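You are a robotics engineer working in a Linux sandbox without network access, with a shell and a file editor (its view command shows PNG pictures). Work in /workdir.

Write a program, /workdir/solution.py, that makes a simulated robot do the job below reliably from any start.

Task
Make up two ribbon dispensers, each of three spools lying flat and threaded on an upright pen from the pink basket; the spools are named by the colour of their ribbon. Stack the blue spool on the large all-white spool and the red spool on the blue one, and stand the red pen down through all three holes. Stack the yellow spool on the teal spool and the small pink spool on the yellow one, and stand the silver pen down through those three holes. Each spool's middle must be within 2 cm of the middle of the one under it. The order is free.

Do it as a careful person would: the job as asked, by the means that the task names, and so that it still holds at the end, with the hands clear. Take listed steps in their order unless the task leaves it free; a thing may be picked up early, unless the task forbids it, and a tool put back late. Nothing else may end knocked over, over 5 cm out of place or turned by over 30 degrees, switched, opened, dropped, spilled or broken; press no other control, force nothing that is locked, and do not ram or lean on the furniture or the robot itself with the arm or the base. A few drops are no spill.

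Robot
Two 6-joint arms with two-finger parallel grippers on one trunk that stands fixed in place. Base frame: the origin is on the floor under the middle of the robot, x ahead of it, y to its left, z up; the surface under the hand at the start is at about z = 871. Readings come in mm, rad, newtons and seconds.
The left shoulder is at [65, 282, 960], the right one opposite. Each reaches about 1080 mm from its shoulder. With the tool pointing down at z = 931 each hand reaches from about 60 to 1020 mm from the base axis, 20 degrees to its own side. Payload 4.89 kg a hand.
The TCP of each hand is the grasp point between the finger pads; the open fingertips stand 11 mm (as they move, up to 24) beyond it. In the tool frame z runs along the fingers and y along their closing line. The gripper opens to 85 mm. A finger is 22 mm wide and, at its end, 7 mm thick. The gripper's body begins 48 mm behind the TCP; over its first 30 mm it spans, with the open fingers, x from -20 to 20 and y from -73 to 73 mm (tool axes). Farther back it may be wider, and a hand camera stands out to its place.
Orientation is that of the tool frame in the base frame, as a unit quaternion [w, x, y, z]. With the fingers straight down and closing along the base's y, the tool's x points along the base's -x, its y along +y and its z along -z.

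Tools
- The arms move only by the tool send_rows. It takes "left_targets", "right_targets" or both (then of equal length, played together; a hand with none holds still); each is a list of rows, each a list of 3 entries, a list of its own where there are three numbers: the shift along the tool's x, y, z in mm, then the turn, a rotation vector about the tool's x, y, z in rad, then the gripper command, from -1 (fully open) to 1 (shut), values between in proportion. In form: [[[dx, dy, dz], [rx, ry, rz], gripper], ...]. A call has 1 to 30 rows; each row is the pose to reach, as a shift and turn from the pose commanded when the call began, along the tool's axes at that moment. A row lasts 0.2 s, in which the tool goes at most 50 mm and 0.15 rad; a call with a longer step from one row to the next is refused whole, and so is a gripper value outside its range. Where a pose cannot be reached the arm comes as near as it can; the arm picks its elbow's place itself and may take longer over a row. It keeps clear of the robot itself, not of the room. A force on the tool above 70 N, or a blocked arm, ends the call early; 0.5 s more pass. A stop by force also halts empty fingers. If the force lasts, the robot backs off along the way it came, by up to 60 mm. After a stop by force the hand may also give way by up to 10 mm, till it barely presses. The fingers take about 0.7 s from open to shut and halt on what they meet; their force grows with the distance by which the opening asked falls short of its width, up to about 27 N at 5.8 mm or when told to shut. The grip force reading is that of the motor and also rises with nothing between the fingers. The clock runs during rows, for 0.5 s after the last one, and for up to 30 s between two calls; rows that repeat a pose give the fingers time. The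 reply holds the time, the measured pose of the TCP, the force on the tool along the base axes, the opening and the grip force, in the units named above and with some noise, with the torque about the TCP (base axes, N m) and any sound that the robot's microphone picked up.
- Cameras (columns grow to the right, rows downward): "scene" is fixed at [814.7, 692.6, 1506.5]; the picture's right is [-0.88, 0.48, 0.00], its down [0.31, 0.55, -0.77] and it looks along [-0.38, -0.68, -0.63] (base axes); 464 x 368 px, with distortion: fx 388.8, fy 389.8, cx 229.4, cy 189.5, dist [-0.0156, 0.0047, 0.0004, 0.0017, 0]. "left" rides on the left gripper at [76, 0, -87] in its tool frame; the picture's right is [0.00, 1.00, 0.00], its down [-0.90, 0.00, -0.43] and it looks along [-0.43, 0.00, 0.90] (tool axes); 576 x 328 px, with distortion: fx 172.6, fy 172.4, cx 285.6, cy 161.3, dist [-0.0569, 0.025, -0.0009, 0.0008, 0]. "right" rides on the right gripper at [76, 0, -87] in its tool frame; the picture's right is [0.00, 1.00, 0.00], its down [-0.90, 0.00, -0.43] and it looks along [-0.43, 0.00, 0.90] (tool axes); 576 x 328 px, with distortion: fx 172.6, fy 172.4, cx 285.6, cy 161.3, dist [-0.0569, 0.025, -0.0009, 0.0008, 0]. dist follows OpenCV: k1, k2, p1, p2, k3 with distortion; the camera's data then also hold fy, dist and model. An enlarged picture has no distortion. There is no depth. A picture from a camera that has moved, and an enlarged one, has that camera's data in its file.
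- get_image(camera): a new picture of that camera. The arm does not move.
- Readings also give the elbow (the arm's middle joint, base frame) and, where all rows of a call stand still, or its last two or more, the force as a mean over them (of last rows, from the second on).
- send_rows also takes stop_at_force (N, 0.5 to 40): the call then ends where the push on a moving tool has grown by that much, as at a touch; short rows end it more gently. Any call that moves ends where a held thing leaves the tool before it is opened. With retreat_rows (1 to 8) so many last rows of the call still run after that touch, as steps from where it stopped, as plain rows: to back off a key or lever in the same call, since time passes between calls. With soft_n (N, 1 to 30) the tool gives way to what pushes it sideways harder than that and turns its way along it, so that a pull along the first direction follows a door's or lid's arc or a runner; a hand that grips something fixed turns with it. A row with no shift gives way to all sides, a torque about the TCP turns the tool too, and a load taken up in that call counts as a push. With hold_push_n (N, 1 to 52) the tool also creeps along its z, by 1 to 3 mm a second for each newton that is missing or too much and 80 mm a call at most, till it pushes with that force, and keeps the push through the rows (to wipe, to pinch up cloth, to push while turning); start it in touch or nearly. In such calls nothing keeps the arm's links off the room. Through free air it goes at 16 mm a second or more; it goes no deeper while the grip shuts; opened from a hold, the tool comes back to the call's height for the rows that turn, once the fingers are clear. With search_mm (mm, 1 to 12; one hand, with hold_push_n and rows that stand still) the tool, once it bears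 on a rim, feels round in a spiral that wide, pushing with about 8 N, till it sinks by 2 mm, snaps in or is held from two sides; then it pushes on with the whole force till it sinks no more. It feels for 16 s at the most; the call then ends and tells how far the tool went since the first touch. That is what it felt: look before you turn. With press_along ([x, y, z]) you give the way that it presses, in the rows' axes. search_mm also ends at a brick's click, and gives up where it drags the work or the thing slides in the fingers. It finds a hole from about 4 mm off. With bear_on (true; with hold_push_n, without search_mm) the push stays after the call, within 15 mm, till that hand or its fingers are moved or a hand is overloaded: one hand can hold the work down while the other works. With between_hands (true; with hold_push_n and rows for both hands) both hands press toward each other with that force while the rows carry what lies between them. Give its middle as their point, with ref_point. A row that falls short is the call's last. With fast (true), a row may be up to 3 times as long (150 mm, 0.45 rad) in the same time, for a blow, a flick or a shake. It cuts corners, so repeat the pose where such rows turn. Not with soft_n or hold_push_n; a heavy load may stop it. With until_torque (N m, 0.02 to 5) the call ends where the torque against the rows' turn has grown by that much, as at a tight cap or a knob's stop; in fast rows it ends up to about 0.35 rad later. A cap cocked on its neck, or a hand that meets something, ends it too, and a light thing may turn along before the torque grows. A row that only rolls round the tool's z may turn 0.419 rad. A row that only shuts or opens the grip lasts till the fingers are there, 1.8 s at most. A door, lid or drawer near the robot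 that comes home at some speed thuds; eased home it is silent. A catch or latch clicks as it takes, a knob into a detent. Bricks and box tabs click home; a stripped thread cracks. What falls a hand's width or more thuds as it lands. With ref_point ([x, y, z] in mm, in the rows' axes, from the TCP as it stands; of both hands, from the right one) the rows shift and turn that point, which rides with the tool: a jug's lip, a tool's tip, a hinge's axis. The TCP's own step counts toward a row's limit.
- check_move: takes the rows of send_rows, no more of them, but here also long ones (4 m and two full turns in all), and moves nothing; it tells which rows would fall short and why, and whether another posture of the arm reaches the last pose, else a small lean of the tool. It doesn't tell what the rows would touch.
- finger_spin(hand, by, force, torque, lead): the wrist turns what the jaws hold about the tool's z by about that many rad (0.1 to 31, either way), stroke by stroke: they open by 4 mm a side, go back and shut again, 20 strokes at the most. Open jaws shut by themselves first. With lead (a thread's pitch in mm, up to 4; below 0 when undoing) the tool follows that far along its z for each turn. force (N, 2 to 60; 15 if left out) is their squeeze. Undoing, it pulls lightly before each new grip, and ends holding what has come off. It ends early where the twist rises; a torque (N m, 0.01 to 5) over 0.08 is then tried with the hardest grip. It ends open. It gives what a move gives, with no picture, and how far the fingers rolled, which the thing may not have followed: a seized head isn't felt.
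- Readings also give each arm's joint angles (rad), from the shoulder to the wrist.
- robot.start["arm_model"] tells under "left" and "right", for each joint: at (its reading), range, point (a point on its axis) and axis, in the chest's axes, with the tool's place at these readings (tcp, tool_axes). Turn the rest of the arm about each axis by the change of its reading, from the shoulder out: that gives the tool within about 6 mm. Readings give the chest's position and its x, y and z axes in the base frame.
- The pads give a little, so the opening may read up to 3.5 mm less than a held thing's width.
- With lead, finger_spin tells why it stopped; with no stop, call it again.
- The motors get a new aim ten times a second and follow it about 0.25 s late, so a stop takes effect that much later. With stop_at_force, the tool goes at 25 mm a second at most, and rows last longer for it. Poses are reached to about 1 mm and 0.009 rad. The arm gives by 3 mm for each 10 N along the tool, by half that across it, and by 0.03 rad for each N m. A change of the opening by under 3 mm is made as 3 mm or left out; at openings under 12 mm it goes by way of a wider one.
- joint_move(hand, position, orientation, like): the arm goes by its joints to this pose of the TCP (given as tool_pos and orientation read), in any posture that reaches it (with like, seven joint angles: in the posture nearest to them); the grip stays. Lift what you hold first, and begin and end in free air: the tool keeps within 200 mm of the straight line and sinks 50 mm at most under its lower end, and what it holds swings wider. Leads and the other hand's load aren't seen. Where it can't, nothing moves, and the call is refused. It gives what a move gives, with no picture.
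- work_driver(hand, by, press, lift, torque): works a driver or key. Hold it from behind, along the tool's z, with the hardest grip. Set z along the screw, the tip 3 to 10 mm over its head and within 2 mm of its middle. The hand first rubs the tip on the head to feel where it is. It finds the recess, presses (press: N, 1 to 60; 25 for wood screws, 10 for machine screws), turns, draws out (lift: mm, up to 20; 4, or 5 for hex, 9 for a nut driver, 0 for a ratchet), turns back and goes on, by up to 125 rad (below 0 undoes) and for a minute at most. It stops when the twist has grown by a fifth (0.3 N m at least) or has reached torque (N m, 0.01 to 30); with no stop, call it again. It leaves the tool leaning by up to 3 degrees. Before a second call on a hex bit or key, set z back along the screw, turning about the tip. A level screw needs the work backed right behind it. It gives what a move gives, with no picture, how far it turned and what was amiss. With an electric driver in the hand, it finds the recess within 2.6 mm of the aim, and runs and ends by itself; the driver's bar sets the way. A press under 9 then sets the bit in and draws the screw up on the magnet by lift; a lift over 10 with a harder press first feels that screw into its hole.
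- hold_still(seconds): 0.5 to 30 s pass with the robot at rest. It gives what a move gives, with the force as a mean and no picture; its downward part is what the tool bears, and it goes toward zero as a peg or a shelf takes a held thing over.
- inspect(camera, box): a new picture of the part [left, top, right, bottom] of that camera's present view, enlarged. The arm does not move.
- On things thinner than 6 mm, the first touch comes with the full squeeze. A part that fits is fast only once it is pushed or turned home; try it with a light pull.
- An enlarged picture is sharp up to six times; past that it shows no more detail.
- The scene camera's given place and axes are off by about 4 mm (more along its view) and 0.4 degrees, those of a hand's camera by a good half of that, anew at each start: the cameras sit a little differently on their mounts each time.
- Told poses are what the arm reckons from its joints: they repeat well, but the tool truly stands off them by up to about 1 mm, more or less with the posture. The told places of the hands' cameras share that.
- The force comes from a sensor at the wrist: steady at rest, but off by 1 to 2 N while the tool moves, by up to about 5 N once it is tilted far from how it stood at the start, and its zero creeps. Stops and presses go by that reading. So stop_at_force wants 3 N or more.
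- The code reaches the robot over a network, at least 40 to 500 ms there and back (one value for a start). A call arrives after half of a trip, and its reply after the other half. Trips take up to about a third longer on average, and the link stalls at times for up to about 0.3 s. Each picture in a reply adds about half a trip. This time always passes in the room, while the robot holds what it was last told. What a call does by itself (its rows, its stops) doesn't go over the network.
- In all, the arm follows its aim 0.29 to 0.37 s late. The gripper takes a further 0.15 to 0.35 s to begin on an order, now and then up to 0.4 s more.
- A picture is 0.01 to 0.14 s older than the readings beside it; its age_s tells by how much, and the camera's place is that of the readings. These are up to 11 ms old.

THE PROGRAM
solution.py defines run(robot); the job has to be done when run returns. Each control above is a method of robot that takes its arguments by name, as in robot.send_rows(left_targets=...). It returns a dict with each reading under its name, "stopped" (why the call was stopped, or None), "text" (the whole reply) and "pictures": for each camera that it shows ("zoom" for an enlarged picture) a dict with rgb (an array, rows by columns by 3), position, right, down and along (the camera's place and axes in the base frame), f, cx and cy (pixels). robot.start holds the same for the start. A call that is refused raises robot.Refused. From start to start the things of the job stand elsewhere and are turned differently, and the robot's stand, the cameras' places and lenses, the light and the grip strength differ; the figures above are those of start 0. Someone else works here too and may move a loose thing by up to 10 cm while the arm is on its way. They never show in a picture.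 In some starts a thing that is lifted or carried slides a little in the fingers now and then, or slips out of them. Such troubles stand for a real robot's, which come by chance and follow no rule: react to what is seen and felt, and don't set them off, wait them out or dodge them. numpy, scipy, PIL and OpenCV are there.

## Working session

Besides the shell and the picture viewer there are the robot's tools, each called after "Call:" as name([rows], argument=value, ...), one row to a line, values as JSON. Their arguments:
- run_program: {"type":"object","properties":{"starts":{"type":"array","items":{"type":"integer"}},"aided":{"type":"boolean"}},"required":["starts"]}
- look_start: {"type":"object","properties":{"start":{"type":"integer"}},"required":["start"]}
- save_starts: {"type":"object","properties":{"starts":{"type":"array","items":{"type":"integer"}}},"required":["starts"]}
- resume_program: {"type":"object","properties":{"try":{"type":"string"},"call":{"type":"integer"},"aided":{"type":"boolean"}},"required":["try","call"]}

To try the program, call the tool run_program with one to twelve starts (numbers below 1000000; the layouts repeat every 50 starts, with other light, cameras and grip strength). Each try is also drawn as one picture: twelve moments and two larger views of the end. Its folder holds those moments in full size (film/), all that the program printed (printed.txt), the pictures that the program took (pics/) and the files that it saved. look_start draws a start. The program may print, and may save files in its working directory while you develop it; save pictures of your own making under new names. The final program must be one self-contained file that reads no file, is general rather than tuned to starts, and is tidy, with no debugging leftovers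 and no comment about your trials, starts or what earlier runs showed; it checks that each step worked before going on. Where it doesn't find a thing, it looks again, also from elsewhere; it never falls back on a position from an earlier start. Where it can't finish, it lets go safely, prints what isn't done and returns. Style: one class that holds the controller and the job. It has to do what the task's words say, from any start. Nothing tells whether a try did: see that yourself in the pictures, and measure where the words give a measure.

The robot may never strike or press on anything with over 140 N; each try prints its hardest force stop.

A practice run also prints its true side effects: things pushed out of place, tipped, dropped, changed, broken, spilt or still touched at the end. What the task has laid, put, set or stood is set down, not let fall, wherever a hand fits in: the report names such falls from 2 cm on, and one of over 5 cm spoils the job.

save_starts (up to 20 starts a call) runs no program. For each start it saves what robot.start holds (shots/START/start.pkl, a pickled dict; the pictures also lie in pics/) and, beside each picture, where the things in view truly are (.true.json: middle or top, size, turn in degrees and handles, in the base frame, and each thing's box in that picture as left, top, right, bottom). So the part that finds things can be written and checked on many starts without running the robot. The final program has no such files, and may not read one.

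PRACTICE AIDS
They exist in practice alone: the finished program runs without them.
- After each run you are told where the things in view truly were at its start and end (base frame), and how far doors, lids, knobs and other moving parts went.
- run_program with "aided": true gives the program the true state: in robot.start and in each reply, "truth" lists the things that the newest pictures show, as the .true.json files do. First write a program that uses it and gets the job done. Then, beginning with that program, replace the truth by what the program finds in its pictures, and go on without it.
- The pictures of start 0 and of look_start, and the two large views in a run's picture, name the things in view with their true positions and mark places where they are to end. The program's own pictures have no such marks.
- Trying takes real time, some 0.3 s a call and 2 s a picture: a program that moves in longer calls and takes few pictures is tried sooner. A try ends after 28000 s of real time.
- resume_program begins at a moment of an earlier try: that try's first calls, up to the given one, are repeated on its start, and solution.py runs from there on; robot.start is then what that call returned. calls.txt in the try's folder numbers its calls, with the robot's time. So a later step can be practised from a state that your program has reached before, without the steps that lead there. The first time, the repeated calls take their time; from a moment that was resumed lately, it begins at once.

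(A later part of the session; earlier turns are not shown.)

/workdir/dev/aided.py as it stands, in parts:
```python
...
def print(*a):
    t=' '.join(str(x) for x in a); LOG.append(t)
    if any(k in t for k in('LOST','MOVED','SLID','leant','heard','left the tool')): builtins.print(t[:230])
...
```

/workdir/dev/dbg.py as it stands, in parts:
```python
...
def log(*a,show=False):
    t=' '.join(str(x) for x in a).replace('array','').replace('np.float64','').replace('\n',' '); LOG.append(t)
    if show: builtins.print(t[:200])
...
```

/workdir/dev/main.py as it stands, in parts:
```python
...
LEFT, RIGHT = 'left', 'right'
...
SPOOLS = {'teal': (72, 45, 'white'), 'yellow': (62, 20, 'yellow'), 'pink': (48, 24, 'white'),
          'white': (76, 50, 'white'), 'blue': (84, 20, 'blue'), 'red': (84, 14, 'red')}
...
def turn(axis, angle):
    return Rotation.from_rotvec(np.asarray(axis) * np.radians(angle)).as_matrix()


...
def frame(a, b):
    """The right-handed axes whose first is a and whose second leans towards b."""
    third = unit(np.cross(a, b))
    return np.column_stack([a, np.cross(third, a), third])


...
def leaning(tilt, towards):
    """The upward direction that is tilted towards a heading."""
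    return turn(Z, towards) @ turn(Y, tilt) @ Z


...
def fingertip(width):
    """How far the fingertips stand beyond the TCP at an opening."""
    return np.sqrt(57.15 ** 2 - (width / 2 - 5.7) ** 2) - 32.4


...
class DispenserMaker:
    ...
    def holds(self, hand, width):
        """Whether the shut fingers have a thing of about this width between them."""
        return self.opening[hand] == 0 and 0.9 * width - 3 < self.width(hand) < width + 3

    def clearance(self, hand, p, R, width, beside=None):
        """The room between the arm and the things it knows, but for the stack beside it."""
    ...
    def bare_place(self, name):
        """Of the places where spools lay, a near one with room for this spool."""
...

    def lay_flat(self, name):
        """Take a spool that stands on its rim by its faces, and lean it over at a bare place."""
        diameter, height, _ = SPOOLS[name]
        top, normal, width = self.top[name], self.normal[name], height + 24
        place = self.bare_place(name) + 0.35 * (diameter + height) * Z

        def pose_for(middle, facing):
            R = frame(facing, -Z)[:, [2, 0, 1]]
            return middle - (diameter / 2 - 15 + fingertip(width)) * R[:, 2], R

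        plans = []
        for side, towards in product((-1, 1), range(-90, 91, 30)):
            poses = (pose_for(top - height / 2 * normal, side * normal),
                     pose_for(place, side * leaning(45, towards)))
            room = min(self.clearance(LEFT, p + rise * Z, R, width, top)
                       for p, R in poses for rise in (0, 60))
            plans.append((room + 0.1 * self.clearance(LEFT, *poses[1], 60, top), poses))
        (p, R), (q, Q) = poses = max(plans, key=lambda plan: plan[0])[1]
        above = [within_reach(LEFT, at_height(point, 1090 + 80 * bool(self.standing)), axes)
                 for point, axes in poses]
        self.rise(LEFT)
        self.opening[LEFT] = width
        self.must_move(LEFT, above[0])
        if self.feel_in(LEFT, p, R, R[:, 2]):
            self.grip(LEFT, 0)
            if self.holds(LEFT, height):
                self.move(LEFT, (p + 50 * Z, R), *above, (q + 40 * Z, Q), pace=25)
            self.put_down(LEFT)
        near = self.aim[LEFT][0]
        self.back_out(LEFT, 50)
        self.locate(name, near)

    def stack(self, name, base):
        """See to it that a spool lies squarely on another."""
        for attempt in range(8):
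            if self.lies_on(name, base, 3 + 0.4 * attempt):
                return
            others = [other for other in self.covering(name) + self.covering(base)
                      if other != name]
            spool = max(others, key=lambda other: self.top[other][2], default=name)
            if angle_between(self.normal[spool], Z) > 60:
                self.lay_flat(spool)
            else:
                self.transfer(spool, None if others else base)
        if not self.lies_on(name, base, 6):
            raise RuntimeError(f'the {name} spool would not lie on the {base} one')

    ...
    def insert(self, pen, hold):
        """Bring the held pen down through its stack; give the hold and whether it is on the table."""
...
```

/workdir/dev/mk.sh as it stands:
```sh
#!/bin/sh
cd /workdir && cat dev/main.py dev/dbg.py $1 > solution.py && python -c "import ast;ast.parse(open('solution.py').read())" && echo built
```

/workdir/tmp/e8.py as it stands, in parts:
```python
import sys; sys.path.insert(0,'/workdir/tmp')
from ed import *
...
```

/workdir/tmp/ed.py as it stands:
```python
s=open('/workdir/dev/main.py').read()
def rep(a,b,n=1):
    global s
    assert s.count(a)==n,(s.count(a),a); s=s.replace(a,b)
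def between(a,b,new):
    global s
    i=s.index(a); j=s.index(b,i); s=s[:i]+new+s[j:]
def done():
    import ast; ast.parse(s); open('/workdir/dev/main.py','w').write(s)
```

Call:
run_program(starts=[103,104,105,106,107,108,109,110], aided=true)

```text
start 103: the program ran to its end; ended at 372 s after 202 calls; force stops 0; side effects: table ribbon tipped; picture: runs/015_start103/film.png
truly, at the start (base frame, mm): ribbon spool middle [860.0, 268.0, 881.0], turned 88.0 degrees; ribbon spool middle [730.0, 190.0, 896.0], turned -90.0 degrees; ribbon spool middle [615.0, 295.0, 878.0], turned 93.0 degrees; ribbon spool middle [748.0, 304.0, 881.0], turned 39.0 degrees; ribbon spool middle [877.0, 142.0, 893.0], turned -3.0 degrees; ribbon spool middle [609.0, 124.0, 883.0], turned 131.0 degrees; pen middle [781.0, -346.0, 952.0], turned -98.0 degrees; pen middle [782.0, -282.0, 947.0], turned -91.0 degrees; glue stick cap middle [672.0, -280.0, 967.0], turned -90.0 degrees; wristwatch middle [648.0, -139.0, 877.0], turned -82.0 degrees; glue stick middle [672.0, -280.0, 915.0], turned -90.0 degrees; lipstick case middle [678.0, -193.0, 882.0], turned -96.0 degrees; wired bead ring middle [676.0, -35.0, 877.0], turned -90.0 degrees; clasp box middle [787.0, -80.0, 928.0], turned -75.0 degrees; key middle [711.0, 2.0, 876.0], turned -70.0 degrees; pin box middle [785.0, -78.0, 908.0], turned -40.0 degrees
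truly, at the end (base frame, mm): ribbon spool middle [729.0, 190.0, 931.0], turned 89.0 degrees; ribbon spool middle [728.0, 189.0, 896.0], turned -91.0 degrees; ribbon spool middle [729.0, 189.0, 948.0], turned -131.0 degrees; ribbon spool middle [876.0, 142.0, 926.0], turned 31.0 degrees; ribbon spool middle [877.0, 141.0, 893.0], turned -2.0 degrees; ribbon spool middle [876.0, 141.0, 948.0], turned 171.0 degrees; pen middle [781.0, -346.0, 952.0], turned -98.0 degrees; pen middle [782.0, -282.0, 947.0], turned -91.0 degrees; glue stick cap middle [672.0, -280.0, 967.0], turned -90.0 degrees; bag of foam balls middle [700.0, -513.0, 1162.0], turned -90.0 degrees; pattern packet middle [710.0, -492.0, 1111.0], turned -76.0 degrees; magazine middle [691.0, -517.0, 1105.0], turned -88.0 degrees; magazine middle [691.0, -519.0, 1099.0], turned -94.0 degrees; magazine middle [691.0, -527.0, 1091.0], turned -94.0 degrees; book middle [687.0, -527.0, 1069.0], turned -90.0 degrees; magazine middle [696.0, -507.0, 1048.0], turned -94.0 degrees
#30 57.9 l [848.0, 193.2, 996.0] F [0.1, 0.0, -0.4] w 0.0 rows 6  HARNESS let go of yellow at 58 
#69 114.6 l [794.8, 220.4, 989.2] F [0.3, 0.5, -0.7] w 0.0 rows 7  HARNESS let go of blue at 71 
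#116 180.8 l [852.5, 96.9, 1018.7] F [-1.5, 1.1, -0.7] w 0.0 rows 6  HARNESS let go of pink at 49 
#174 331.2 l [735.1, 225.8, 1007.3] F [0.5, 1.0, 0.0] w 0.0 rows 7  HARNESS let go of red at 35 
end calls 202 pics 64 sim 372 standing ['silver pen', 'red pen'] {'transfer': 9, 'locate': 10, 'lean_over': 0, 'sight_pen': 0, 'pick_up_pen': 0, 'lay_pen': 0, 'lay_flat': 1}

start 104: the program ran to its end; ended at 901 s after 243 calls; force stops 0; side effects: table ribbon tipped; table ribbon tipped; ribbon tipped; table ribbon is still touched; picture: runs/015_start104/film.png
truly, at the start (base frame, mm): ribbon spool middle [740.0, 351.0, 881.0], turned 121.0 degrees; ribbon spool middle [630.0, 240.0, 896.0], turned -90.0 degrees; ribbon spool middle [513.0, 314.0, 878.0], turned -98.0 degrees; ribbon spool middle [608.0, 371.0, 881.0], turned 0.0 degrees; ribbon spool middle [785.0, 196.0, 893.0], turned 158.0 degrees; ribbon spool middle [516.0, 101.0, 883.0], turned -161.0 degrees; pen middle [681.0, -296.0, 952.0], turned -98.0 degrees; pen middle [682.0, -232.0, 947.0], turned -91.0 degrees; glue stick cap middle [572.0, -230.0, 967.0], turned -90.0 degrees; glue stick middle [572.0, -230.0, 915.0], turned -90.0 degrees; lipstick case middle [578.0, -143.0, 882.0], turned -96.0 degrees; wristwatch middle [548.0, -89.0, 877.0], turned -82.0 degrees; button jar lid middle [788.0, -235.0, 1050.0], turned -90.0 degrees; clasp box middle [687.0, -30.0, 928.0], turned -75.0 degrees; pink pen basket middle [645.0, -240.0, 900.0], turned -92.0 degrees; pin box middle [685.0, -28.0, 908.0], turned -40.0 degrees
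truly, at the end (base frame, mm): ribbon spool middle [631.0, 240.0, 931.0], turned 121.0 degrees; ribbon spool middle [630.0, 240.0, 896.0], turned -90.0 degrees; ribbon spool middle [639.0, 328.0, 959.0], turned 71.0 degrees; ribbon spool middle [786.0, 197.0, 926.0], turned -57.0 degrees; ribbon spool middle [785.0, 196.0, 893.0], turned 158.0 degrees; ribbon spool middle [792.0, 144.0, 894.0], turned 159.0 degrees; pen middle [681.0, -296.0, 952.0], turned -98.0 degrees; pen middle [682.0, -232.0, 947.0], turned -91.0 degrees; wired bead ring middle [669.0, 151.0, 877.0], turned -70.0 degrees; key middle [629.0, 102.0, 876.0], turned -50.0 degrees; sticker sheet middle [858.0, 289.0, 871.0], turned -110.0 degrees; key middle [723.0, 108.0, 876.0], turned 10.0 degrees; bag of foam balls middle [600.0, -463.0, 1162.0], turned -90.0 degrees; key middle [762.0, 83.0, 876.0], turned -20.0 degrees; key middle [611.0, 52.0, 876.0], turned -70.0 degrees; pattern packet middle [610.0, -442.0, 1111.0], turned -76.0 degrees
#30 65.6 l [791.5, 239.8, 990.5] F [0.1, -0.4, 0.0] w 0.0 rows 6  HARNESS let go of yellow at 43 
#85 160.1 l [777.0, 156.6, 1018.6] F [0.1, 0.1, -0.3] w 0.0 rows 6  HARNESS let go of pink at 40 
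Trouble: the pink spool would not lie on the yellow one
#225 869.8 l [636.0, 280.4, 1008.4] F [-0.2, -0.1, 0.7] w 0.0 rows 7  HARNESS let go of red at 39 
CAPPED
end calls 243 pics 81 sim 901 standing [] {'transfer': 6, 'locate': 13, 'lean_over': 0, 'sight_pen': 0, 'pick_up_pen': 0, 'lay_pen': 0, 'lay_flat': 7}

start 105: the program ran to its end; ended at 368 s after 172 calls; force stops 0; side effects: table ribbon tipped; picture: runs/015_start105/film.png
truly, at the start (base frame, mm): ribbon spool middle [845.0, 285.0, 881.0], turned -92.0 degrees; ribbon spool middle [730.0, 190.0, 896.0], turned -90.0 degrees; ribbon spool middle [615.0, 208.0, 878.0], turned 165.0 degrees; ribbon spool middle [737.0, 286.0, 881.0], turned -137.0 degrees; ribbon spool middle [870.0, 160.0, 893.0], turned -90.0 degrees; ribbon spool middle [653.0, 107.0, 883.0], turned -158.0 degrees; pen middle [781.0, -346.0, 952.0], turned -98.0 degrees; pen middle [782.0, -282.0, 947.0], turned -91.0 degrees; glue stick cap middle [672.0, -280.0, 967.0], turned -90.0 degrees; pattern packet middle [710.0, -492.0, 1111.0], turned -76.0 degrees; glue stick middle [672.0, -280.0, 915.0], turned -90.0 degrees; bag of foam balls middle [700.0, -513.0, 1162.0], turned -90.0 degrees; magazine middle [691.0, -517.0, 1105.0], turned -88.0 degrees; magazine middle [691.0, -519.0, 1099.0], turned -94.0 degrees; magazine middle [695.0, -507.0, 1048.0], turned -94.0 degrees; magazine middle [691.0, -527.0, 1091.0], turned -94.0 degrees
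truly, at the end (base frame, mm): ribbon spool middle [730.0, 190.0, 931.0], turned -91.0 degrees; ribbon spool middle [730.0, 189.0, 896.0], turned -91.0 degrees; ribbon spool middle [731.0, 189.0, 948.0], turned 167.0 degrees; ribbon spool middle [870.0, 160.0, 926.0], turned -135.0 degrees; ribbon spool middle [870.0, 160.0, 893.0], turned -90.0 degrees; ribbon spool middle [871.0, 159.0, 948.0], turned 146.0 degrees; pen middle [781.0, -346.0, 952.0], turned -98.0 degrees; pen middle [782.0, -282.0, 947.0], turned -91.0 degrees; glue stick cap middle [672.0, -280.0, 967.0], turned -90.0 degrees; bag of foam balls middle [700.0, -513.0, 1162.0], turned -90.0 degrees; pattern packet middle [710.0, -492.0, 1111.0], turned -76.0 degrees; magazine middle [691.0, -517.0, 1105.0], turned -88.0 degrees; magazine middle [691.0, -519.0, 1099.0], turned -94.0 degrees; magazine middle [691.0, -527.0, 1091.0], turned -94.0 degrees; book middle [687.0, -527.0, 1069.0], turned -90.0 degrees; magazine middle [695.0, -507.0, 1048.0], turned -94.0 degrees
#30 73.8 l [809.5, 123.9, 995.2] F [0.7, -0.2, -0.6] w 0.0 rows 6  HARNESS let go of yellow at 70 
#69 149.6 l [784.5, 214.9, 1003.7] F [-0.4, -0.2, -0.6] w 0.0 rows 7  HARNESS let go of blue at 60 
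#108 238.8 l [870.1, 215.3, 1022.6] F [0.0, -0.2, 0.1] w 0.0 rows 6  HARNESS let go of pink at 55 
#147 317.4 l [724.8, 156.3, 1007.6] F [-0.3, -0.2, 0.3] w 0.0 rows 7  HARNESS let go of red at 33 
end calls 172 pics 53 sim 368 standing ['silver pen', 'red pen'] {'transfer': 8, 'locate': 7, 'lean_over': 0, 'sight_pen': 0, 'pick_up_pen': 0, 'lay_pen': 0, 'lay_flat': 0}

start 106: the program ran to its end; ended at 906 s after 279 calls; force stops 0; side effects: table ribbon tipped; ribbon tipped; ribbon is still touched; picture: runs/015_start106/film.png
truly, at the start (base frame, mm): ribbon spool middle [864.0, 360.0, 881.0], turned -30.0 degrees; ribbon spool middle [730.0, 240.0, 896.0], turned -90.0 degrees; ribbon spool middle [616.0, 359.0, 878.0], turned -51.0 degrees; ribbon spool middle [741.0, 339.0, 881.0], turned -16.0 degrees; ribbon spool middle [870.0, 210.0, 893.0], turned -90.0 degrees; ribbon spool middle [625.0, 190.0, 883.0], turned -103.0 degrees; pen middle [781.0, -296.0, 952.0], turned -98.0 degrees; pen middle [782.0, -232.0, 947.0], turned -91.0 degrees; glue stick cap middle [672.0, -230.0, 967.0], turned -90.0 degrees; glue stick middle [672.0, -230.0, 915.0], turned -90.0 degrees; lipstick case middle [678.0, -143.0, 882.0], turned -96.0 degrees; pattern packet middle [710.0, -442.0, 1111.0], turned -76.0 degrees; wristwatch middle [648.0, -89.0, 877.0], turned -82.0 degrees; bag of foam balls middle [700.0, -463.0, 1162.0], turned -90.0 degrees; magazine middle [691.0, -467.0, 1105.0], turned -88.0 degrees; magazine middle [691.0, -469.0, 1099.0], turned -94.0 degrees
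truly, at the end (base frame, mm): ribbon spool middle [730.0, 238.0, 931.0], turned -21.0 degrees; ribbon spool middle [730.0, 239.0, 896.0], turned -91.0 degrees; ribbon spool middle [731.0, 239.0, 948.0], turned -60.0 degrees; ribbon spool middle [872.0, 209.0, 926.0], turned 119.0 degrees; ribbon spool middle [871.0, 209.0, 893.0], turned -90.0 degrees; ribbon spool middle [854.0, 155.0, 894.0], turned -14.0 degrees; pen middle [781.0, -296.0, 952.0], turned -98.0 degrees; pen middle [782.0, -232.0, 947.0], turned -91.0 degrees; key middle [823.0, 108.0, 876.0], turned 10.0 degrees; key middle [862.0, 83.0, 876.0], turned -20.0 degrees; wired bead ring middle [769.0, 151.0, 877.0], turned -70.0 degrees; wired bead ring middle [958.0, 87.0, 877.0], turned -50.0 degrees; key middle [729.0, 102.0, 876.0], turned -50.0 degrees; key middle [711.0, 52.0, 876.0], turned -70.0 degrees; sticker sheet middle [958.0, 288.0, 871.0], turned -110.0 degrees; clasp box middle [787.0, -30.0, 928.0], turned -75.0 degrees
#35 71.8 l [842.0, 244.1, 995.4] F [0.1, 0.9, -0.3] w 0.0 rows 6  HARNESS let go of yellow at 44 
#74 126.8 l [783.0, 275.3, 989.4] F [-0.3, -0.1, -0.3] w 0.0 rows 7  HARNESS let go of blue at 64 
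#113 193.8 l [863.8, 165.2, 1022.2] F [-0.5, 0.0, -0.3] w 0.0 rows 6  HARNESS let go of pink at 44 
Trouble: the pink spool would not lie on the yellow one
#251 860.6 l [742.2, 307.6, 1007.3] F [0.4, 0.2, 0.2] w 0.0 rows 7  HARNESS let go of red at 69 
CAPPED
end calls 279 pics 92 sim 906 standing [] {'transfer': 7, 'locate': 16, 'lean_over': 0, 'sight_pen': 0, 'pick_up_pen': 0, 'lay_pen': 0, 'lay_flat': 8}

start 107: the program ran to its end; ended at 287 s after 149 calls; force stops 0; side effects: table ribbon tipped; picture: runs/015_start107/film.png
truly, at the start (base frame, mm): ribbon spool middle [810.0, 304.0, 881.0], turned -1.0 degrees; ribbon spool middle [680.0, 240.0, 896.0], turned -90.0 degrees; ribbon spool middle [575.0, 307.0, 878.0], turned 7.0 degrees; ribbon spool middle [688.0, 379.0, 881.0], turned 171.0 degrees; ribbon spool middle [846.0, 187.0, 893.0], turned -178.0 degrees; ribbon spool middle [563.0, 172.0, 883.0], turned 73.0 degrees; pen middle [731.0, -296.0, 952.0], turned -98.0 degrees; pen middle [732.0, -232.0, 947.0], turned -91.0 degrees; glue stick cap middle [622.0, -230.0, 967.0], turned -90.0 degrees; glue stick middle [622.0, -230.0, 915.0], turned -90.0 degrees; lipstick case middle [628.0, -143.0, 882.0], turned -96.0 degrees; wristwatch middle [598.0, -89.0, 877.0], turned -82.0 degrees; pattern packet middle [660.0, -442.0, 1111.0], turned -76.0 degrees; bag of foam balls middle [650.0, -463.0, 1162.0], turned -90.0 degrees; pink pen basket middle [695.0, -240.0, 900.0], turned -92.0 degrees; magazine middle [641.0, -467.0, 1105.0], turned -88.0 degrees
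truly, at the end (base frame, mm): ribbon spool middle [680.0, 241.0, 931.0], turned -1.0 degrees; ribbon spool middle [680.0, 240.0, 896.0], turned -90.0 degrees; ribbon spool middle [680.0, 243.0, 948.0], turned 2.0 degrees; ribbon spool middle [847.0, 188.0, 926.0], turned 168.0 degrees; ribbon spool middle [846.0, 187.0, 893.0], turned -178.0 degrees; ribbon spool middle [846.0, 187.0, 948.0], turned 162.0 degrees; pen middle [731.0, -296.0, 952.0], turned -98.0 degrees; pen middle [732.0, -232.0, 947.0], turned -91.0 degrees; bag of foam balls middle [650.0, -463.0, 1162.0], turned -90.0 degrees; pattern packet middle [660.0, -442.0, 1111.0], turned -76.0 degrees; magazine middle [641.0, -467.0, 1105.0], turned -88.0 degrees; magazine middle [641.0, -469.0, 1099.0], turned -94.0 degrees; magazine middle [641.0, -477.0, 1091.0], turned -94.0 degrees; book middle [637.0, -477.0, 1069.0], turned -90.0 degrees; glue stick cap middle [622.0, -230.0, 967.0], turned -90.0 degrees; magazine middle [645.0, -457.0, 1048.0], turned -94.0 degrees
#30 66.4 l [856.7, 256.2, 991.4] F [-0.1, 0.0, -0.4] w 0.0 rows 6  HARNESS let go of yellow at 70 
#85 173.4 l [842.3, 162.6, 1022.7] F [-0.3, -0.2, -0.3] w 0.0 rows 6  HARNESS let go of pink at 25 
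#121 238.1 l [688.0, 293.3, 1008.4] F [-1.0, -0.7, 0.3] w 0.0 rows 7  HARNESS let go of red at 52 
end calls 149 pics 45 sim 286 standing ['silver pen', 'red pen'] {'transfer': 7, 'locate': 5, 'lean_over': 0, 'sight_pen': 0, 'pick_up_pen': 0, 'lay_pen': 0, 'lay_flat': 0}

start 108: the program ran to its end; ended at 360 s after 177 calls; force stops 0; side effects: table ribbon tipped; picture: runs/015_start108/film.png
truly, at the start (base frame, mm): ribbon spool middle [814.0, 228.0, 881.0], turned 168.0 degrees; ribbon spool middle [680.0, 140.0, 896.0], turned -90.0 degrees; ribbon spool middle [567.0, 257.0, 878.0], turned -63.0 degrees; ribbon spool middle [675.0, 276.0, 881.0], turned -97.0 degrees; ribbon spool middle [820.0, 110.0, 893.0], turned -90.0 degrees; ribbon spool middle [570.0, 71.0, 883.0], turned -170.0 degrees; pen middle [731.0, -396.0, 952.0], turned -98.0 degrees; pen middle [732.0, -332.0, 947.0], turned -91.0 degrees; glue stick cap middle [622.0, -330.0, 967.0], turned -90.0 degrees; glue stick middle [622.0, -330.0, 915.0], turned -90.0 degrees; pattern packet middle [660.0, -542.0, 1111.0], turned -76.0 degrees; bag of foam balls middle [650.0, -563.0, 1162.0], turned -90.0 degrees; magazine middle [641.0, -567.0, 1105.0], turned -88.0 degrees; magazine middle [641.0, -569.0, 1099.0], turned -94.0 degrees; magazine middle [645.0, -557.0, 1048.0], turned -94.0 degrees; button jar lid middle [838.0, -335.0, 1050.0], turned -90.0 degrees
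truly, at the end (base frame, mm): ribbon spool middle [680.0, 140.0, 931.0], turned 103.0 degrees; ribbon spool middle [680.0, 140.0, 896.0], turned -90.0 degrees; ribbon spool middle [681.0, 142.0, 948.0], turned 73.0 degrees; ribbon spool middle [820.0, 111.0, 926.0], turned -93.0 degrees; ribbon spool middle [820.0, 110.0, 893.0], turned -90.0 degrees; ribbon spool middle [819.0, 110.0, 948.0], turned -163.0 degrees; pen middle [731.0, -396.0, 952.0], turned -98.0 degrees; pen middle [732.0, -332.0, 947.0], turned -91.0 degrees; glue stick cap middle [622.0, -330.0, 967.0], turned -90.0 degrees; bag of foam balls middle [650.0, -563.0, 1162.0], turned -90.0 degrees; pattern packet middle [660.0, -542.0, 1111.0], turned -76.0 degrees; glue stick middle [622.0, -330.0, 915.0], turned -90.0 degrees; magazine middle [641.0, -567.0, 1105.0], turned -88.0 degrees; magazine middle [641.0, -569.0, 1099.0], turned -94.0 degrees; magazine middle [641.0, -577.0, 1091.0], turned -94.0 degrees; magazine middle [645.0, -557.0, 1048.0], turned -94.0 degrees
#38 73.2 l [773.8, 57.6, 996.4] F [0.3, -0.1, 0.0] w 0.0 rows 6  HARNESS let go of yellow at 69 
#77 134.2 l [702.5, 168.5, 990.2] F [-0.1, 0.1, -0.1] w 0.0 rows 7  HARNESS let go of blue at 35 
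#99 227.9 l [791.8, 254.5, 1090.5] F [-0.4, -0.7, 0.1] w 0.0 rows 30  stopped in row 24 (left hand): the held thing left the tool; the commanded pose is now the measured one ['heard: thud']
#149 316.5 l [687.8, 191.2, 1007.7] F [-0.4, 0.2, -0.2] w 0.0 rows 7  HARNESS let go of red at 50 
end calls 177 pics 56 sim 360 standing ['silver pen', 'red pen'] {'transfer': 8, 'locate': 8, 'lean_over': 0, 'sight_pen': 0, 'pick_up_pen': 0, 'lay_pen': 0, 'lay_flat': 1}

start 109: the program ran to its end; ended at 340 s after 148 calls; force stops 0; side effects: table ribbon tipped; picture: runs/015_start109/film.png
truly, at the start (base frame, mm): ribbon spool middle [810.0, 340.0, 881.0], turned -90.0 degrees; ribbon spool middle [686.0, 266.0, 896.0], turned -20.0 degrees; ribbon spool middle [570.0, 330.0, 878.0], turned -90.0 degrees; ribbon spool middle [715.0, 370.0, 881.0], turned -144.0 degrees; ribbon spool middle [807.0, 218.0, 893.0], turned 98.0 degrees; ribbon spool middle [564.0, 131.0, 883.0], turned -34.0 degrees; pen middle [731.0, -296.0, 952.0], turned -98.0 degrees; pen middle [732.0, -232.0, 947.0], turned -91.0 degrees; glue stick cap middle [622.0, -230.0, 967.0], turned -90.0 degrees; glue stick middle [622.0, -230.0, 915.0], turned -90.0 degrees; wristwatch middle [598.0, -89.0, 877.0], turned -82.0 degrees; lipstick case middle [628.0, -143.0, 882.0], turned -96.0 degrees; wired bead ring middle [626.0, 15.0, 877.0], turned -90.0 degrees; pattern packet middle [660.0, -442.0, 1111.0], turned -76.0 degrees; bag of foam balls middle [650.0, -463.0, 1162.0], turned -90.0 degrees; pink pen basket middle [695.0, -240.0, 900.0], turned -92.0 degrees
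truly, at the end (base frame, mm): ribbon spool middle [686.0, 267.0, 931.0], turned -157.0 degrees; ribbon spool middle [686.0, 266.0, 896.0], turned -21.0 degrees; ribbon spool middle [686.0, 268.0, 948.0], turned 47.0 degrees; ribbon spool middle [806.0, 218.0, 926.0], turned -145.0 degrees; ribbon spool middle [807.0, 218.0, 893.0], turned 97.0 degrees; ribbon spool middle [806.0, 218.0, 948.0], turned -35.0 degrees; pen middle [731.0, -296.0, 952.0], turned -98.0 degrees; pen middle [732.0, -232.0, 947.0], turned -91.0 degrees; bag of foam balls middle [650.0, -463.0, 1162.0], turned -90.0 degrees; pattern packet middle [660.0, -442.0, 1111.0], turned -76.0 degrees; magazine middle [641.0, -467.0, 1105.0], turned -88.0 degrees; magazine middle [641.0, -469.0, 1099.0], turned -94.0 degrees; magazine middle [641.0, -477.0, 1091.0], turned -94.0 degrees; book middle [637.0, -477.0, 1069.0], turned -90.0 degrees; glue stick cap middle [622.0, -230.0, 967.0], turned -90.0 degrees; magazine middle [646.0, -457.0, 1048.0], turned -94.0 degrees
#46 95.7 l [711.2, 297.8, 989.5] F [-0.2, 0.1, -0.1] w 0.0 rows 7  HARNESS let go of blue at 39 
#120 292.7 l [694.4, 320.8, 1007.7] F [-0.8, -0.1, 0.2] w 0.0 rows 7  HARNESS let go of red at 53 
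end calls 148 pics 44 sim 340 standing ['silver pen', 'red pen'] {'transfer': 6, 'locate': 5, 'lean_over': 0, 'sight_pen': 0, 'pick_up_pen': 0, 'lay_pen': 0, 'lay_flat': 1}

start 110: the program ran to its end; ended at 902 s after 289 calls; force stops 0; side effects: table ribbon tipped; table ribbon tipped; picture: runs/015_start110/film.png
truly, at the start (base frame, mm): ribbon spool middle [860.0, 290.0, 881.0], turned -90.0 degrees; ribbon spool middle [754.0, 200.0, 896.0], turned -136.0 degrees; ribbon spool middle [630.0, 304.0, 878.0], turned -157.0 degrees; ribbon spool middle [741.0, 319.0, 881.0], turned -74.0 degrees; ribbon spool middle [889.0, 151.0, 893.0], turned -180.0 degrees; ribbon spool middle [628.0, 91.0, 883.0], turned 142.0 degrees; pen middle [781.0, -346.0, 952.0], turned -98.0 degrees; pen middle [782.0, -282.0, 947.0], turned -91.0 degrees; glue stick cap middle [672.0, -280.0, 967.0], turned -90.0 degrees; wristwatch middle [648.0, -139.0, 877.0], turned -82.0 degrees; glue stick middle [672.0, -280.0, 915.0], turned -90.0 degrees; lipstick case middle [678.0, -193.0, 882.0], turned -96.0 degrees; wired bead ring middle [676.0, -35.0, 877.0], turned -90.0 degrees; clasp box middle [787.0, -80.0, 928.0], turned -75.0 degrees; key middle [711.0, 2.0, 876.0], turned -70.0 degrees; pin box middle [785.0, -78.0, 908.0], turned -40.0 degrees
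truly, at the end (base frame, mm): ribbon spool middle [755.0, 207.0, 931.0], turned -89.0 degrees; ribbon spool middle [755.0, 204.0, 896.0], turned -136.0 degrees; ribbon spool middle [764.0, 265.0, 911.0], turned -176.0 degrees; ribbon spool middle [888.0, 151.0, 926.0], turned -78.0 degrees; ribbon spool middle [889.0, 151.0, 893.0], turned 180.0 degrees; ribbon spool middle [887.0, 152.0, 948.0], turned -152.0 degrees; pen middle [781.0, -346.0, 952.0], turned -98.0 degrees; pen middle [782.0, -282.0, 947.0], turned -91.0 degrees; wired bead ring middle [769.0, 101.0, 877.0], turned -70.0 degrees; sticker sheet middle [957.0, 238.0, 871.0], turned -110.0 degrees; key middle [822.0, 58.0, 876.0], turned 10.0 degrees; key middle [729.0, 52.0, 876.0], turned -50.0 degrees; key middle [860.0, 30.0, 876.0], turned -24.0 degrees; key middle [711.0, 2.0, 876.0], turned -70.0 degrees; wired bead ring middle [958.0, 37.0, 877.0], turned -50.0 degrees; sticker sheet middle [1062.0, 194.0, 872.0], turned -102.0 degrees
#30 65.4 l [898.9, 223.4, 991.6] F [0.9, 0.2, -0.9] w 0.0 rows 6  HARNESS let go of yellow at 71 
#85 159.9 l [865.8, 122.8, 1018.8] F [1.0, 0.0, -1.3] w 0.0 rows 6  HARNESS let go of pink at 31 
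#128 242.8 l [763.5, 259.2, 1007.9] F [0.2, 0.2, -0.9] w 0.0 rows 7  HARNESS let go of red at 57 
Trouble: the red spool would not lie on the blue one
CAPPED
end calls 289 pics 88 sim 902 standing [] {'transfer': 6, 'locate': 21, 'lean_over': 0, 'sight_pen': 0, 'pick_up_pen': 0, 'lay_pen': 0, 'lay_flat': 15}
```

```bash
cd /workdir && cat > tmp/s2.py <<'E'
import sys,re,glob
for f in sorted(glob.glob('/workdir/runs/%s*/log.txt'%sys.argv[1])):
    print('==',f.split('/')[-2]); on=0; n=0; last=''; who=None
    for l in open(f):
        l=l.rstrip()
        if 'HARNESS' in l: print(l[:45],l[-22:]); n=0; on=1; who=l.split('go of ')[1].split()[0]; continue
        if not on: continue
        o=None
        if 'TRUE '+who+' [' in l: o='T '+l.split('->')[1]
        elif '= find_slanted' in l and 'None' not in l or '= spot_on_rim' in l: o='F '+re.sub(r'[()\[\] ]+',' ',l.split('=')[1].split()[0]+l.split('->')[1])
        elif '> lay_flat' in l or '> withdraw' in l or 'feel_in' in l and 'False' in l: o=l[:30]
        if o and o!=last:
            n+=1; last=o
            if n<int(sys.argv[2]): print('  ',o[:130])
E
dev/py tmp/s2.py 015 8
```

```text
== 015_start103
#30 57.9 l [848.0, 193.2, 996.0] F [0.1, 0.0, let go of yellow at 58
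   T  [838.0, 195.0, 881.0] tilt 0 yaw 31.0
   T  [811.0, 104.0, 938.0] tilt 1 yaw 31.0
   T  [876.0, 142.0, 926.0] tilt 0 yaw 31.0
#69 114.6 l [794.8, 220.4, 989.2] F [0.3, 0.5 S let go of blue at 71
   T  [797.0, 227.0, 881.0] tilt 0 yaw 89.0
   T  [791.0, 251.0, 942.0] tilt 0 yaw 88.0
   T  [729.0, 189.0, 931.0] tilt 0 yaw 88.0
#116 180.8 l [852.5, 96.9, 1018.7] F [-1.5, 1 S let go of pink at 49
   T  [866.0, 65.0, 894.0] tilt 90 yaw -163.0
   F spot_on_rim 865.09, 53.23, 895. , 0.28, -0.96, -0. 
   >> lay_flat pink
   T  [607.0, 137.0, 883.0] tilt 0 yaw 171.0
   T  [864.0, 74.0, 965.0] tilt 0 yaw 171.0
   T  [876.0, 141.0, 948.0] tilt 0 yaw 171.0
#174 331.2 l [735.1, 225.8, 1007.3] F [0.5, 1 SS let go of red at 35
   T  [754.0, 291.0, 878.0] tilt 180 yaw -130.0
   T  [737.0, 276.0, 960.0] tilt 180 yaw -131.0
   T  [729.0, 189.0, 948.0] tilt 180 yaw -131.0
   > withdraw
== 015_start104
#30 65.6 l [791.5, 239.8, 990.5] F [0.1, -0.4 let go of yellow at 43
   T  [822.0, 295.0, 882.0] tilt 180 yaw -57.0
   T  [856.0, 222.0, 939.0] tilt 180 yaw -57.0
   T  [786.0, 197.0, 926.0] tilt 180 yaw -57.0
#85 160.1 l [777.0, 156.6, 1018.6] F [0.1, 0. S let go of pink at 40
   T  [792.0, 144.0, 894.0] tilt 90 yaw 159.0
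   F spot_on_rim 784.87, 132.67, 895. , -0.28, -0.96, 0. 
   >> lay_flat pink
      = feel_in left [788.18 144.
   F spot_on_rim 785.04, 132.31, 895. , -0.28, -0.96, 0. 
   >> lay_flat pink
      = feel_in left [788.35 143.
#225 869.8 l [636.0, 280.4, 1008.4] F [-0.2,  SS let go of red at 39
   T  [649.0, 333.0, 878.0] tilt 180 yaw 70.0
== 015_start105
#30 73.8 l [809.5, 123.9, 995.2] F [0.7, -0.2 let go of yellow at 70
   T  [810.0, 125.0, 886.0] tilt 11 yaw -135.0
   T  [857.0, 234.0, 939.0] tilt 2 yaw -134.0
   T  [870.0, 160.0, 926.0] tilt 0 yaw -135.0
#69 149.6 l [784.5, 214.9, 1003.7] F [-0.4, - S let go of blue at 60
   T  [790.0, 218.0, 906.0] tilt 44 yaw -83.0
   F find_slanted 796.76, 221.57, 913.31 , 0.58, 0.39, 0.71 
   T  [792.0, 250.0, 957.0] tilt 1 yaw -91.0
   T  [730.0, 190.0, 931.0] tilt 0 yaw -91.0
#108 238.8 l [870.1, 215.3, 1022.6] F [0.0, - S let go of pink at 55
   T  [873.0, 275.0, 883.0] tilt 180 yaw 147.0
   T  [826.0, 106.0, 960.0] tilt 180 yaw 146.0
   T  [871.0, 159.0, 948.0] tilt 180 yaw 146.0
#147 317.4 l [724.8, 156.3, 1007.6] F [-0.3,  SS let go of red at 33
   T  [725.0, 156.0, 948.0] tilt 0 yaw 168.0
   T  [816.0, 174.0, 979.0] tilt 1 yaw 167.0
   T  [731.0, 189.0, 948.0] tilt 0 yaw 167.0
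   > withdraw
== 015_start106
#35 71.8 l [842.0, 244.1, 995.4] F [0.1, 0.9, let go of yellow at 44
   T  [798.0, 279.0, 881.0] tilt 180 yaw 119.0
   T  [869.0, 286.0, 942.0] tilt 180 yaw 119.0
   T  [871.0, 210.0, 926.0] tilt 180 yaw 119.0
#74 126.8 l [783.0, 275.3, 989.4] F [-0.3, -0 S let go of blue at 64
   T  [788.0, 278.0, 906.0] tilt 42 yaw -37.0
   F find_slanted 792.83, 280.76, 914.37 , 0.56, 0.36, 0.75 
   T  [781.0, 310.0, 942.0] tilt 1 yaw -20.0
   T  [730.0, 239.0, 931.0] tilt 0 yaw -21.0
#113 193.8 l [863.8, 165.2, 1022.2] F [-0.5,  S let go of pink at 44
   T  [854.0, 155.0, 894.0] tilt 90 yaw -14.0
   F spot_on_rim 848.26, 143.58, 895. , -0.21, -0.98, 0. 
   >> lay_flat pink
      = feel_in left [850.76 155.
   F spot_on_rim 848.78, 143.47, 895. , -0.14, -0.99, 0. 
   >> lay_flat pink
      = feel_in left [850.45 155.
#251 860.6 l [742.2, 307.6, 1007.3] F [0.4, 0 SS let go of red at 69
   T  [748.0, 319.0, 878.0] tilt 0 yaw -61.0
   T  [723.0, 326.0, 960.0] tilt 0 yaw -60.0
   T  [731.0, 239.0, 948.0] tilt 0 yaw -60.0
   >> lay_flat pink
== 015_start107
#30 66.4 l [856.7, 256.2, 991.4] F [-0.1, 0.0 let go of yellow at 70
   T  [860.0, 253.0, 891.0] tilt 19 yaw 170.0
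   F find_slanted 861.92, 250.22, 899.94 , 0.19, -0.27, 0.95 
   T  [917.0, 213.0, 939.0] tilt 1 yaw 168.0
   T  [847.0, 188.0, 926.0] tilt 0 yaw 168.0
#85 173.4 l [842.3, 162.6, 1022.7] F [-0.3, - S let go of pink at 25
   T  [843.0, 163.0, 948.0] tilt 0 yaw 72.0
   T  [780.0, 199.0, 960.0] tilt 0 yaw 162.0
   T  [846.0, 187.0, 948.0] tilt 0 yaw 162.0
#121 238.1 l [688.0, 293.3, 1008.4] F [-1.0,  SS let go of red at 52
   T  [685.0, 347.0, 878.0] tilt 180 yaw 2.0
   T  [746.0, 297.0, 960.0] tilt 180 yaw 2.0
   T  [680.0, 243.0, 948.0] tilt 180 yaw 2.0
   > withdraw
== 015_start108
#38 73.2 l [773.8, 57.6, 996.4] F [0.3, -0.1, let go of yellow at 69
   T  [774.0, 57.0, 881.0] tilt 0 yaw -96.0
   T  [794.0, 182.0, 938.0] tilt 0 yaw -96.0
   T  [820.0, 111.0, 926.0] tilt 0 yaw -93.0
#77 134.2 l [702.5, 168.5, 990.2] F [-0.1, 0. S let go of blue at 35
   T  [724.0, 182.0, 911.0] tilt 90 yaw 139.0
   F spot_on_rim 724.8 , 191.93, 913. , 0.64, 0.77, -0. 
   >> lay_flat blue
   T  [788.0, 212.0, 881.0] tilt 0 yaw 102.0
   T  [766.0, 162.0, 958.0] tilt 0 yaw 102.0
   T  [680.0, 140.0, 931.0] tilt 0 yaw 103.0
#149 316.5 l [687.8, 191.2, 1007.7] F [-0.4,  SS let go of red at 50
   T  [680.0, 247.0, 878.0] tilt 180 yaw 74.0
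   T  [747.0, 195.0, 959.0] tilt 180 yaw 73.0
   T  [681.0, 142.0, 948.0] tilt 180 yaw 73.0
   > withdraw
== 015_start109
#46 95.7 l [711.2, 297.8, 989.5] F [-0.2, 0.1 S let go of blue at 39
   T  [732.0, 307.0, 911.0] tilt 90 yaw -39.0
   F spot_on_rim 733.08, 318.11, 913. , 0.64, 0.77, -0. 
   >> lay_flat blue
   T  [796.0, 341.0, 881.0] tilt 0 yaw -157.0
   T  [770.0, 290.0, 957.0] tilt 0 yaw -157.0
   T  [686.0, 267.0, 931.0] tilt 0 yaw -157.0
#120 292.7 l [694.4, 320.8, 1007.7] F [-0.8,  SS let go of red at 53
   T  [724.0, 377.0, 878.0] tilt 180 yaw 47.0
   T  [709.0, 352.0, 960.0] tilt 180 yaw 47.0
   T  [686.0, 268.0, 948.0] tilt 180 yaw 47.0
   > withdraw
== 015_start110
#30 65.4 l [898.9, 223.4, 991.6] F [0.9, 0.2, let go of yellow at 71
   T  [912.0, 219.0, 882.0] tilt 0 yaw -75.0
   T  [813.0, 138.0, 944.0] tilt 0 yaw -75.0
   T  [888.0, 151.0, 926.0] tilt 0 yaw -78.0
#85 159.9 l [865.8, 122.8, 1018.8] F [1.0, 0. S let go of pink at 31
   T  [880.0, 61.0, 884.0] tilt 177 yaw -152.0
   T  [858.0, 89.0, 960.0] tilt 180 yaw -152.0
   T  [887.0, 152.0, 948.0] tilt 180 yaw -152.0
#128 242.8 l [763.5, 259.2, 1007.9] F [0.2, 0 SS let go of red at 57
   T  [763.0, 262.0, 911.0] tilt 67 yaw -173.0
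   F find_slanted 764.39, 267.72, 911.89 , 0.15, 0.91, 0.39 
   >> lay_flat red
      = feel_in left [760.16 242.
   F find_slanted 764.62, 268.33, 911.68 , 0.15, 0.91, 0.38 
   >> lay_flat red
      = feel_in left [760.45 243.
```

```bash
cd /workdir && cat > tmp/e9.py <<'E'
import sys; sys.path.insert(0,'/workdir/tmp')
from ed import *
between('''    def lay_flat(self''','''        (p, R), (q, Q) = poses = max''','''    def lay_flat(self, name):
        """Take a spool that stands on its rim, and lean it over at a bare place. A small one is
        held across its middle, a wide one by its faces near its top."""
        diameter, height, _ = SPOOLS[name]
        top, normal = self.top[name], self.normal[name]
        place = self.bare_place(name) + 0.35 * (diameter + height) * Z
        size, roll, depth = (diameter, 90, 6) if diameter < 80 else (height, 0, 15 - diameter / 2)
        width = size + 23

        def pose_for(middle, facing, flip):
            R = frame(facing, -Z)[:, [2, 0, 1]] @ turn(Z, roll + flip)
            return middle + (depth - fingertip(width)) * R[:, 2], R

        plans = []
        for flip, towards in product((0, 180), range(-120, 121, 30)):
            poses = (pose_for(top - height / 2 * normal, normal, flip),
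                     pose_for(place, leaning(45, towards), flip))
            rooms = [self.clearance(LEFT, p + rise * Z, R, width, top)
                     for p, R in poses for rise in (0, 60)]
            plans.append((min(rooms) + 0.1 * sum(rooms) - 0.02 * abs(towards), poses))
''')
rep('self.holds(LEFT, height)','self.holds(LEFT, size)')
rep('self.normal[spool], Z) > 60','self.normal[spool], Z) > 75')
done()
E
dev/py tmp/e9.py; sed -i 's/^CAP=900/CAP=800/' dev/dbg.py; sh dev/mk.sh dev/h4.py
```

```text
built
```

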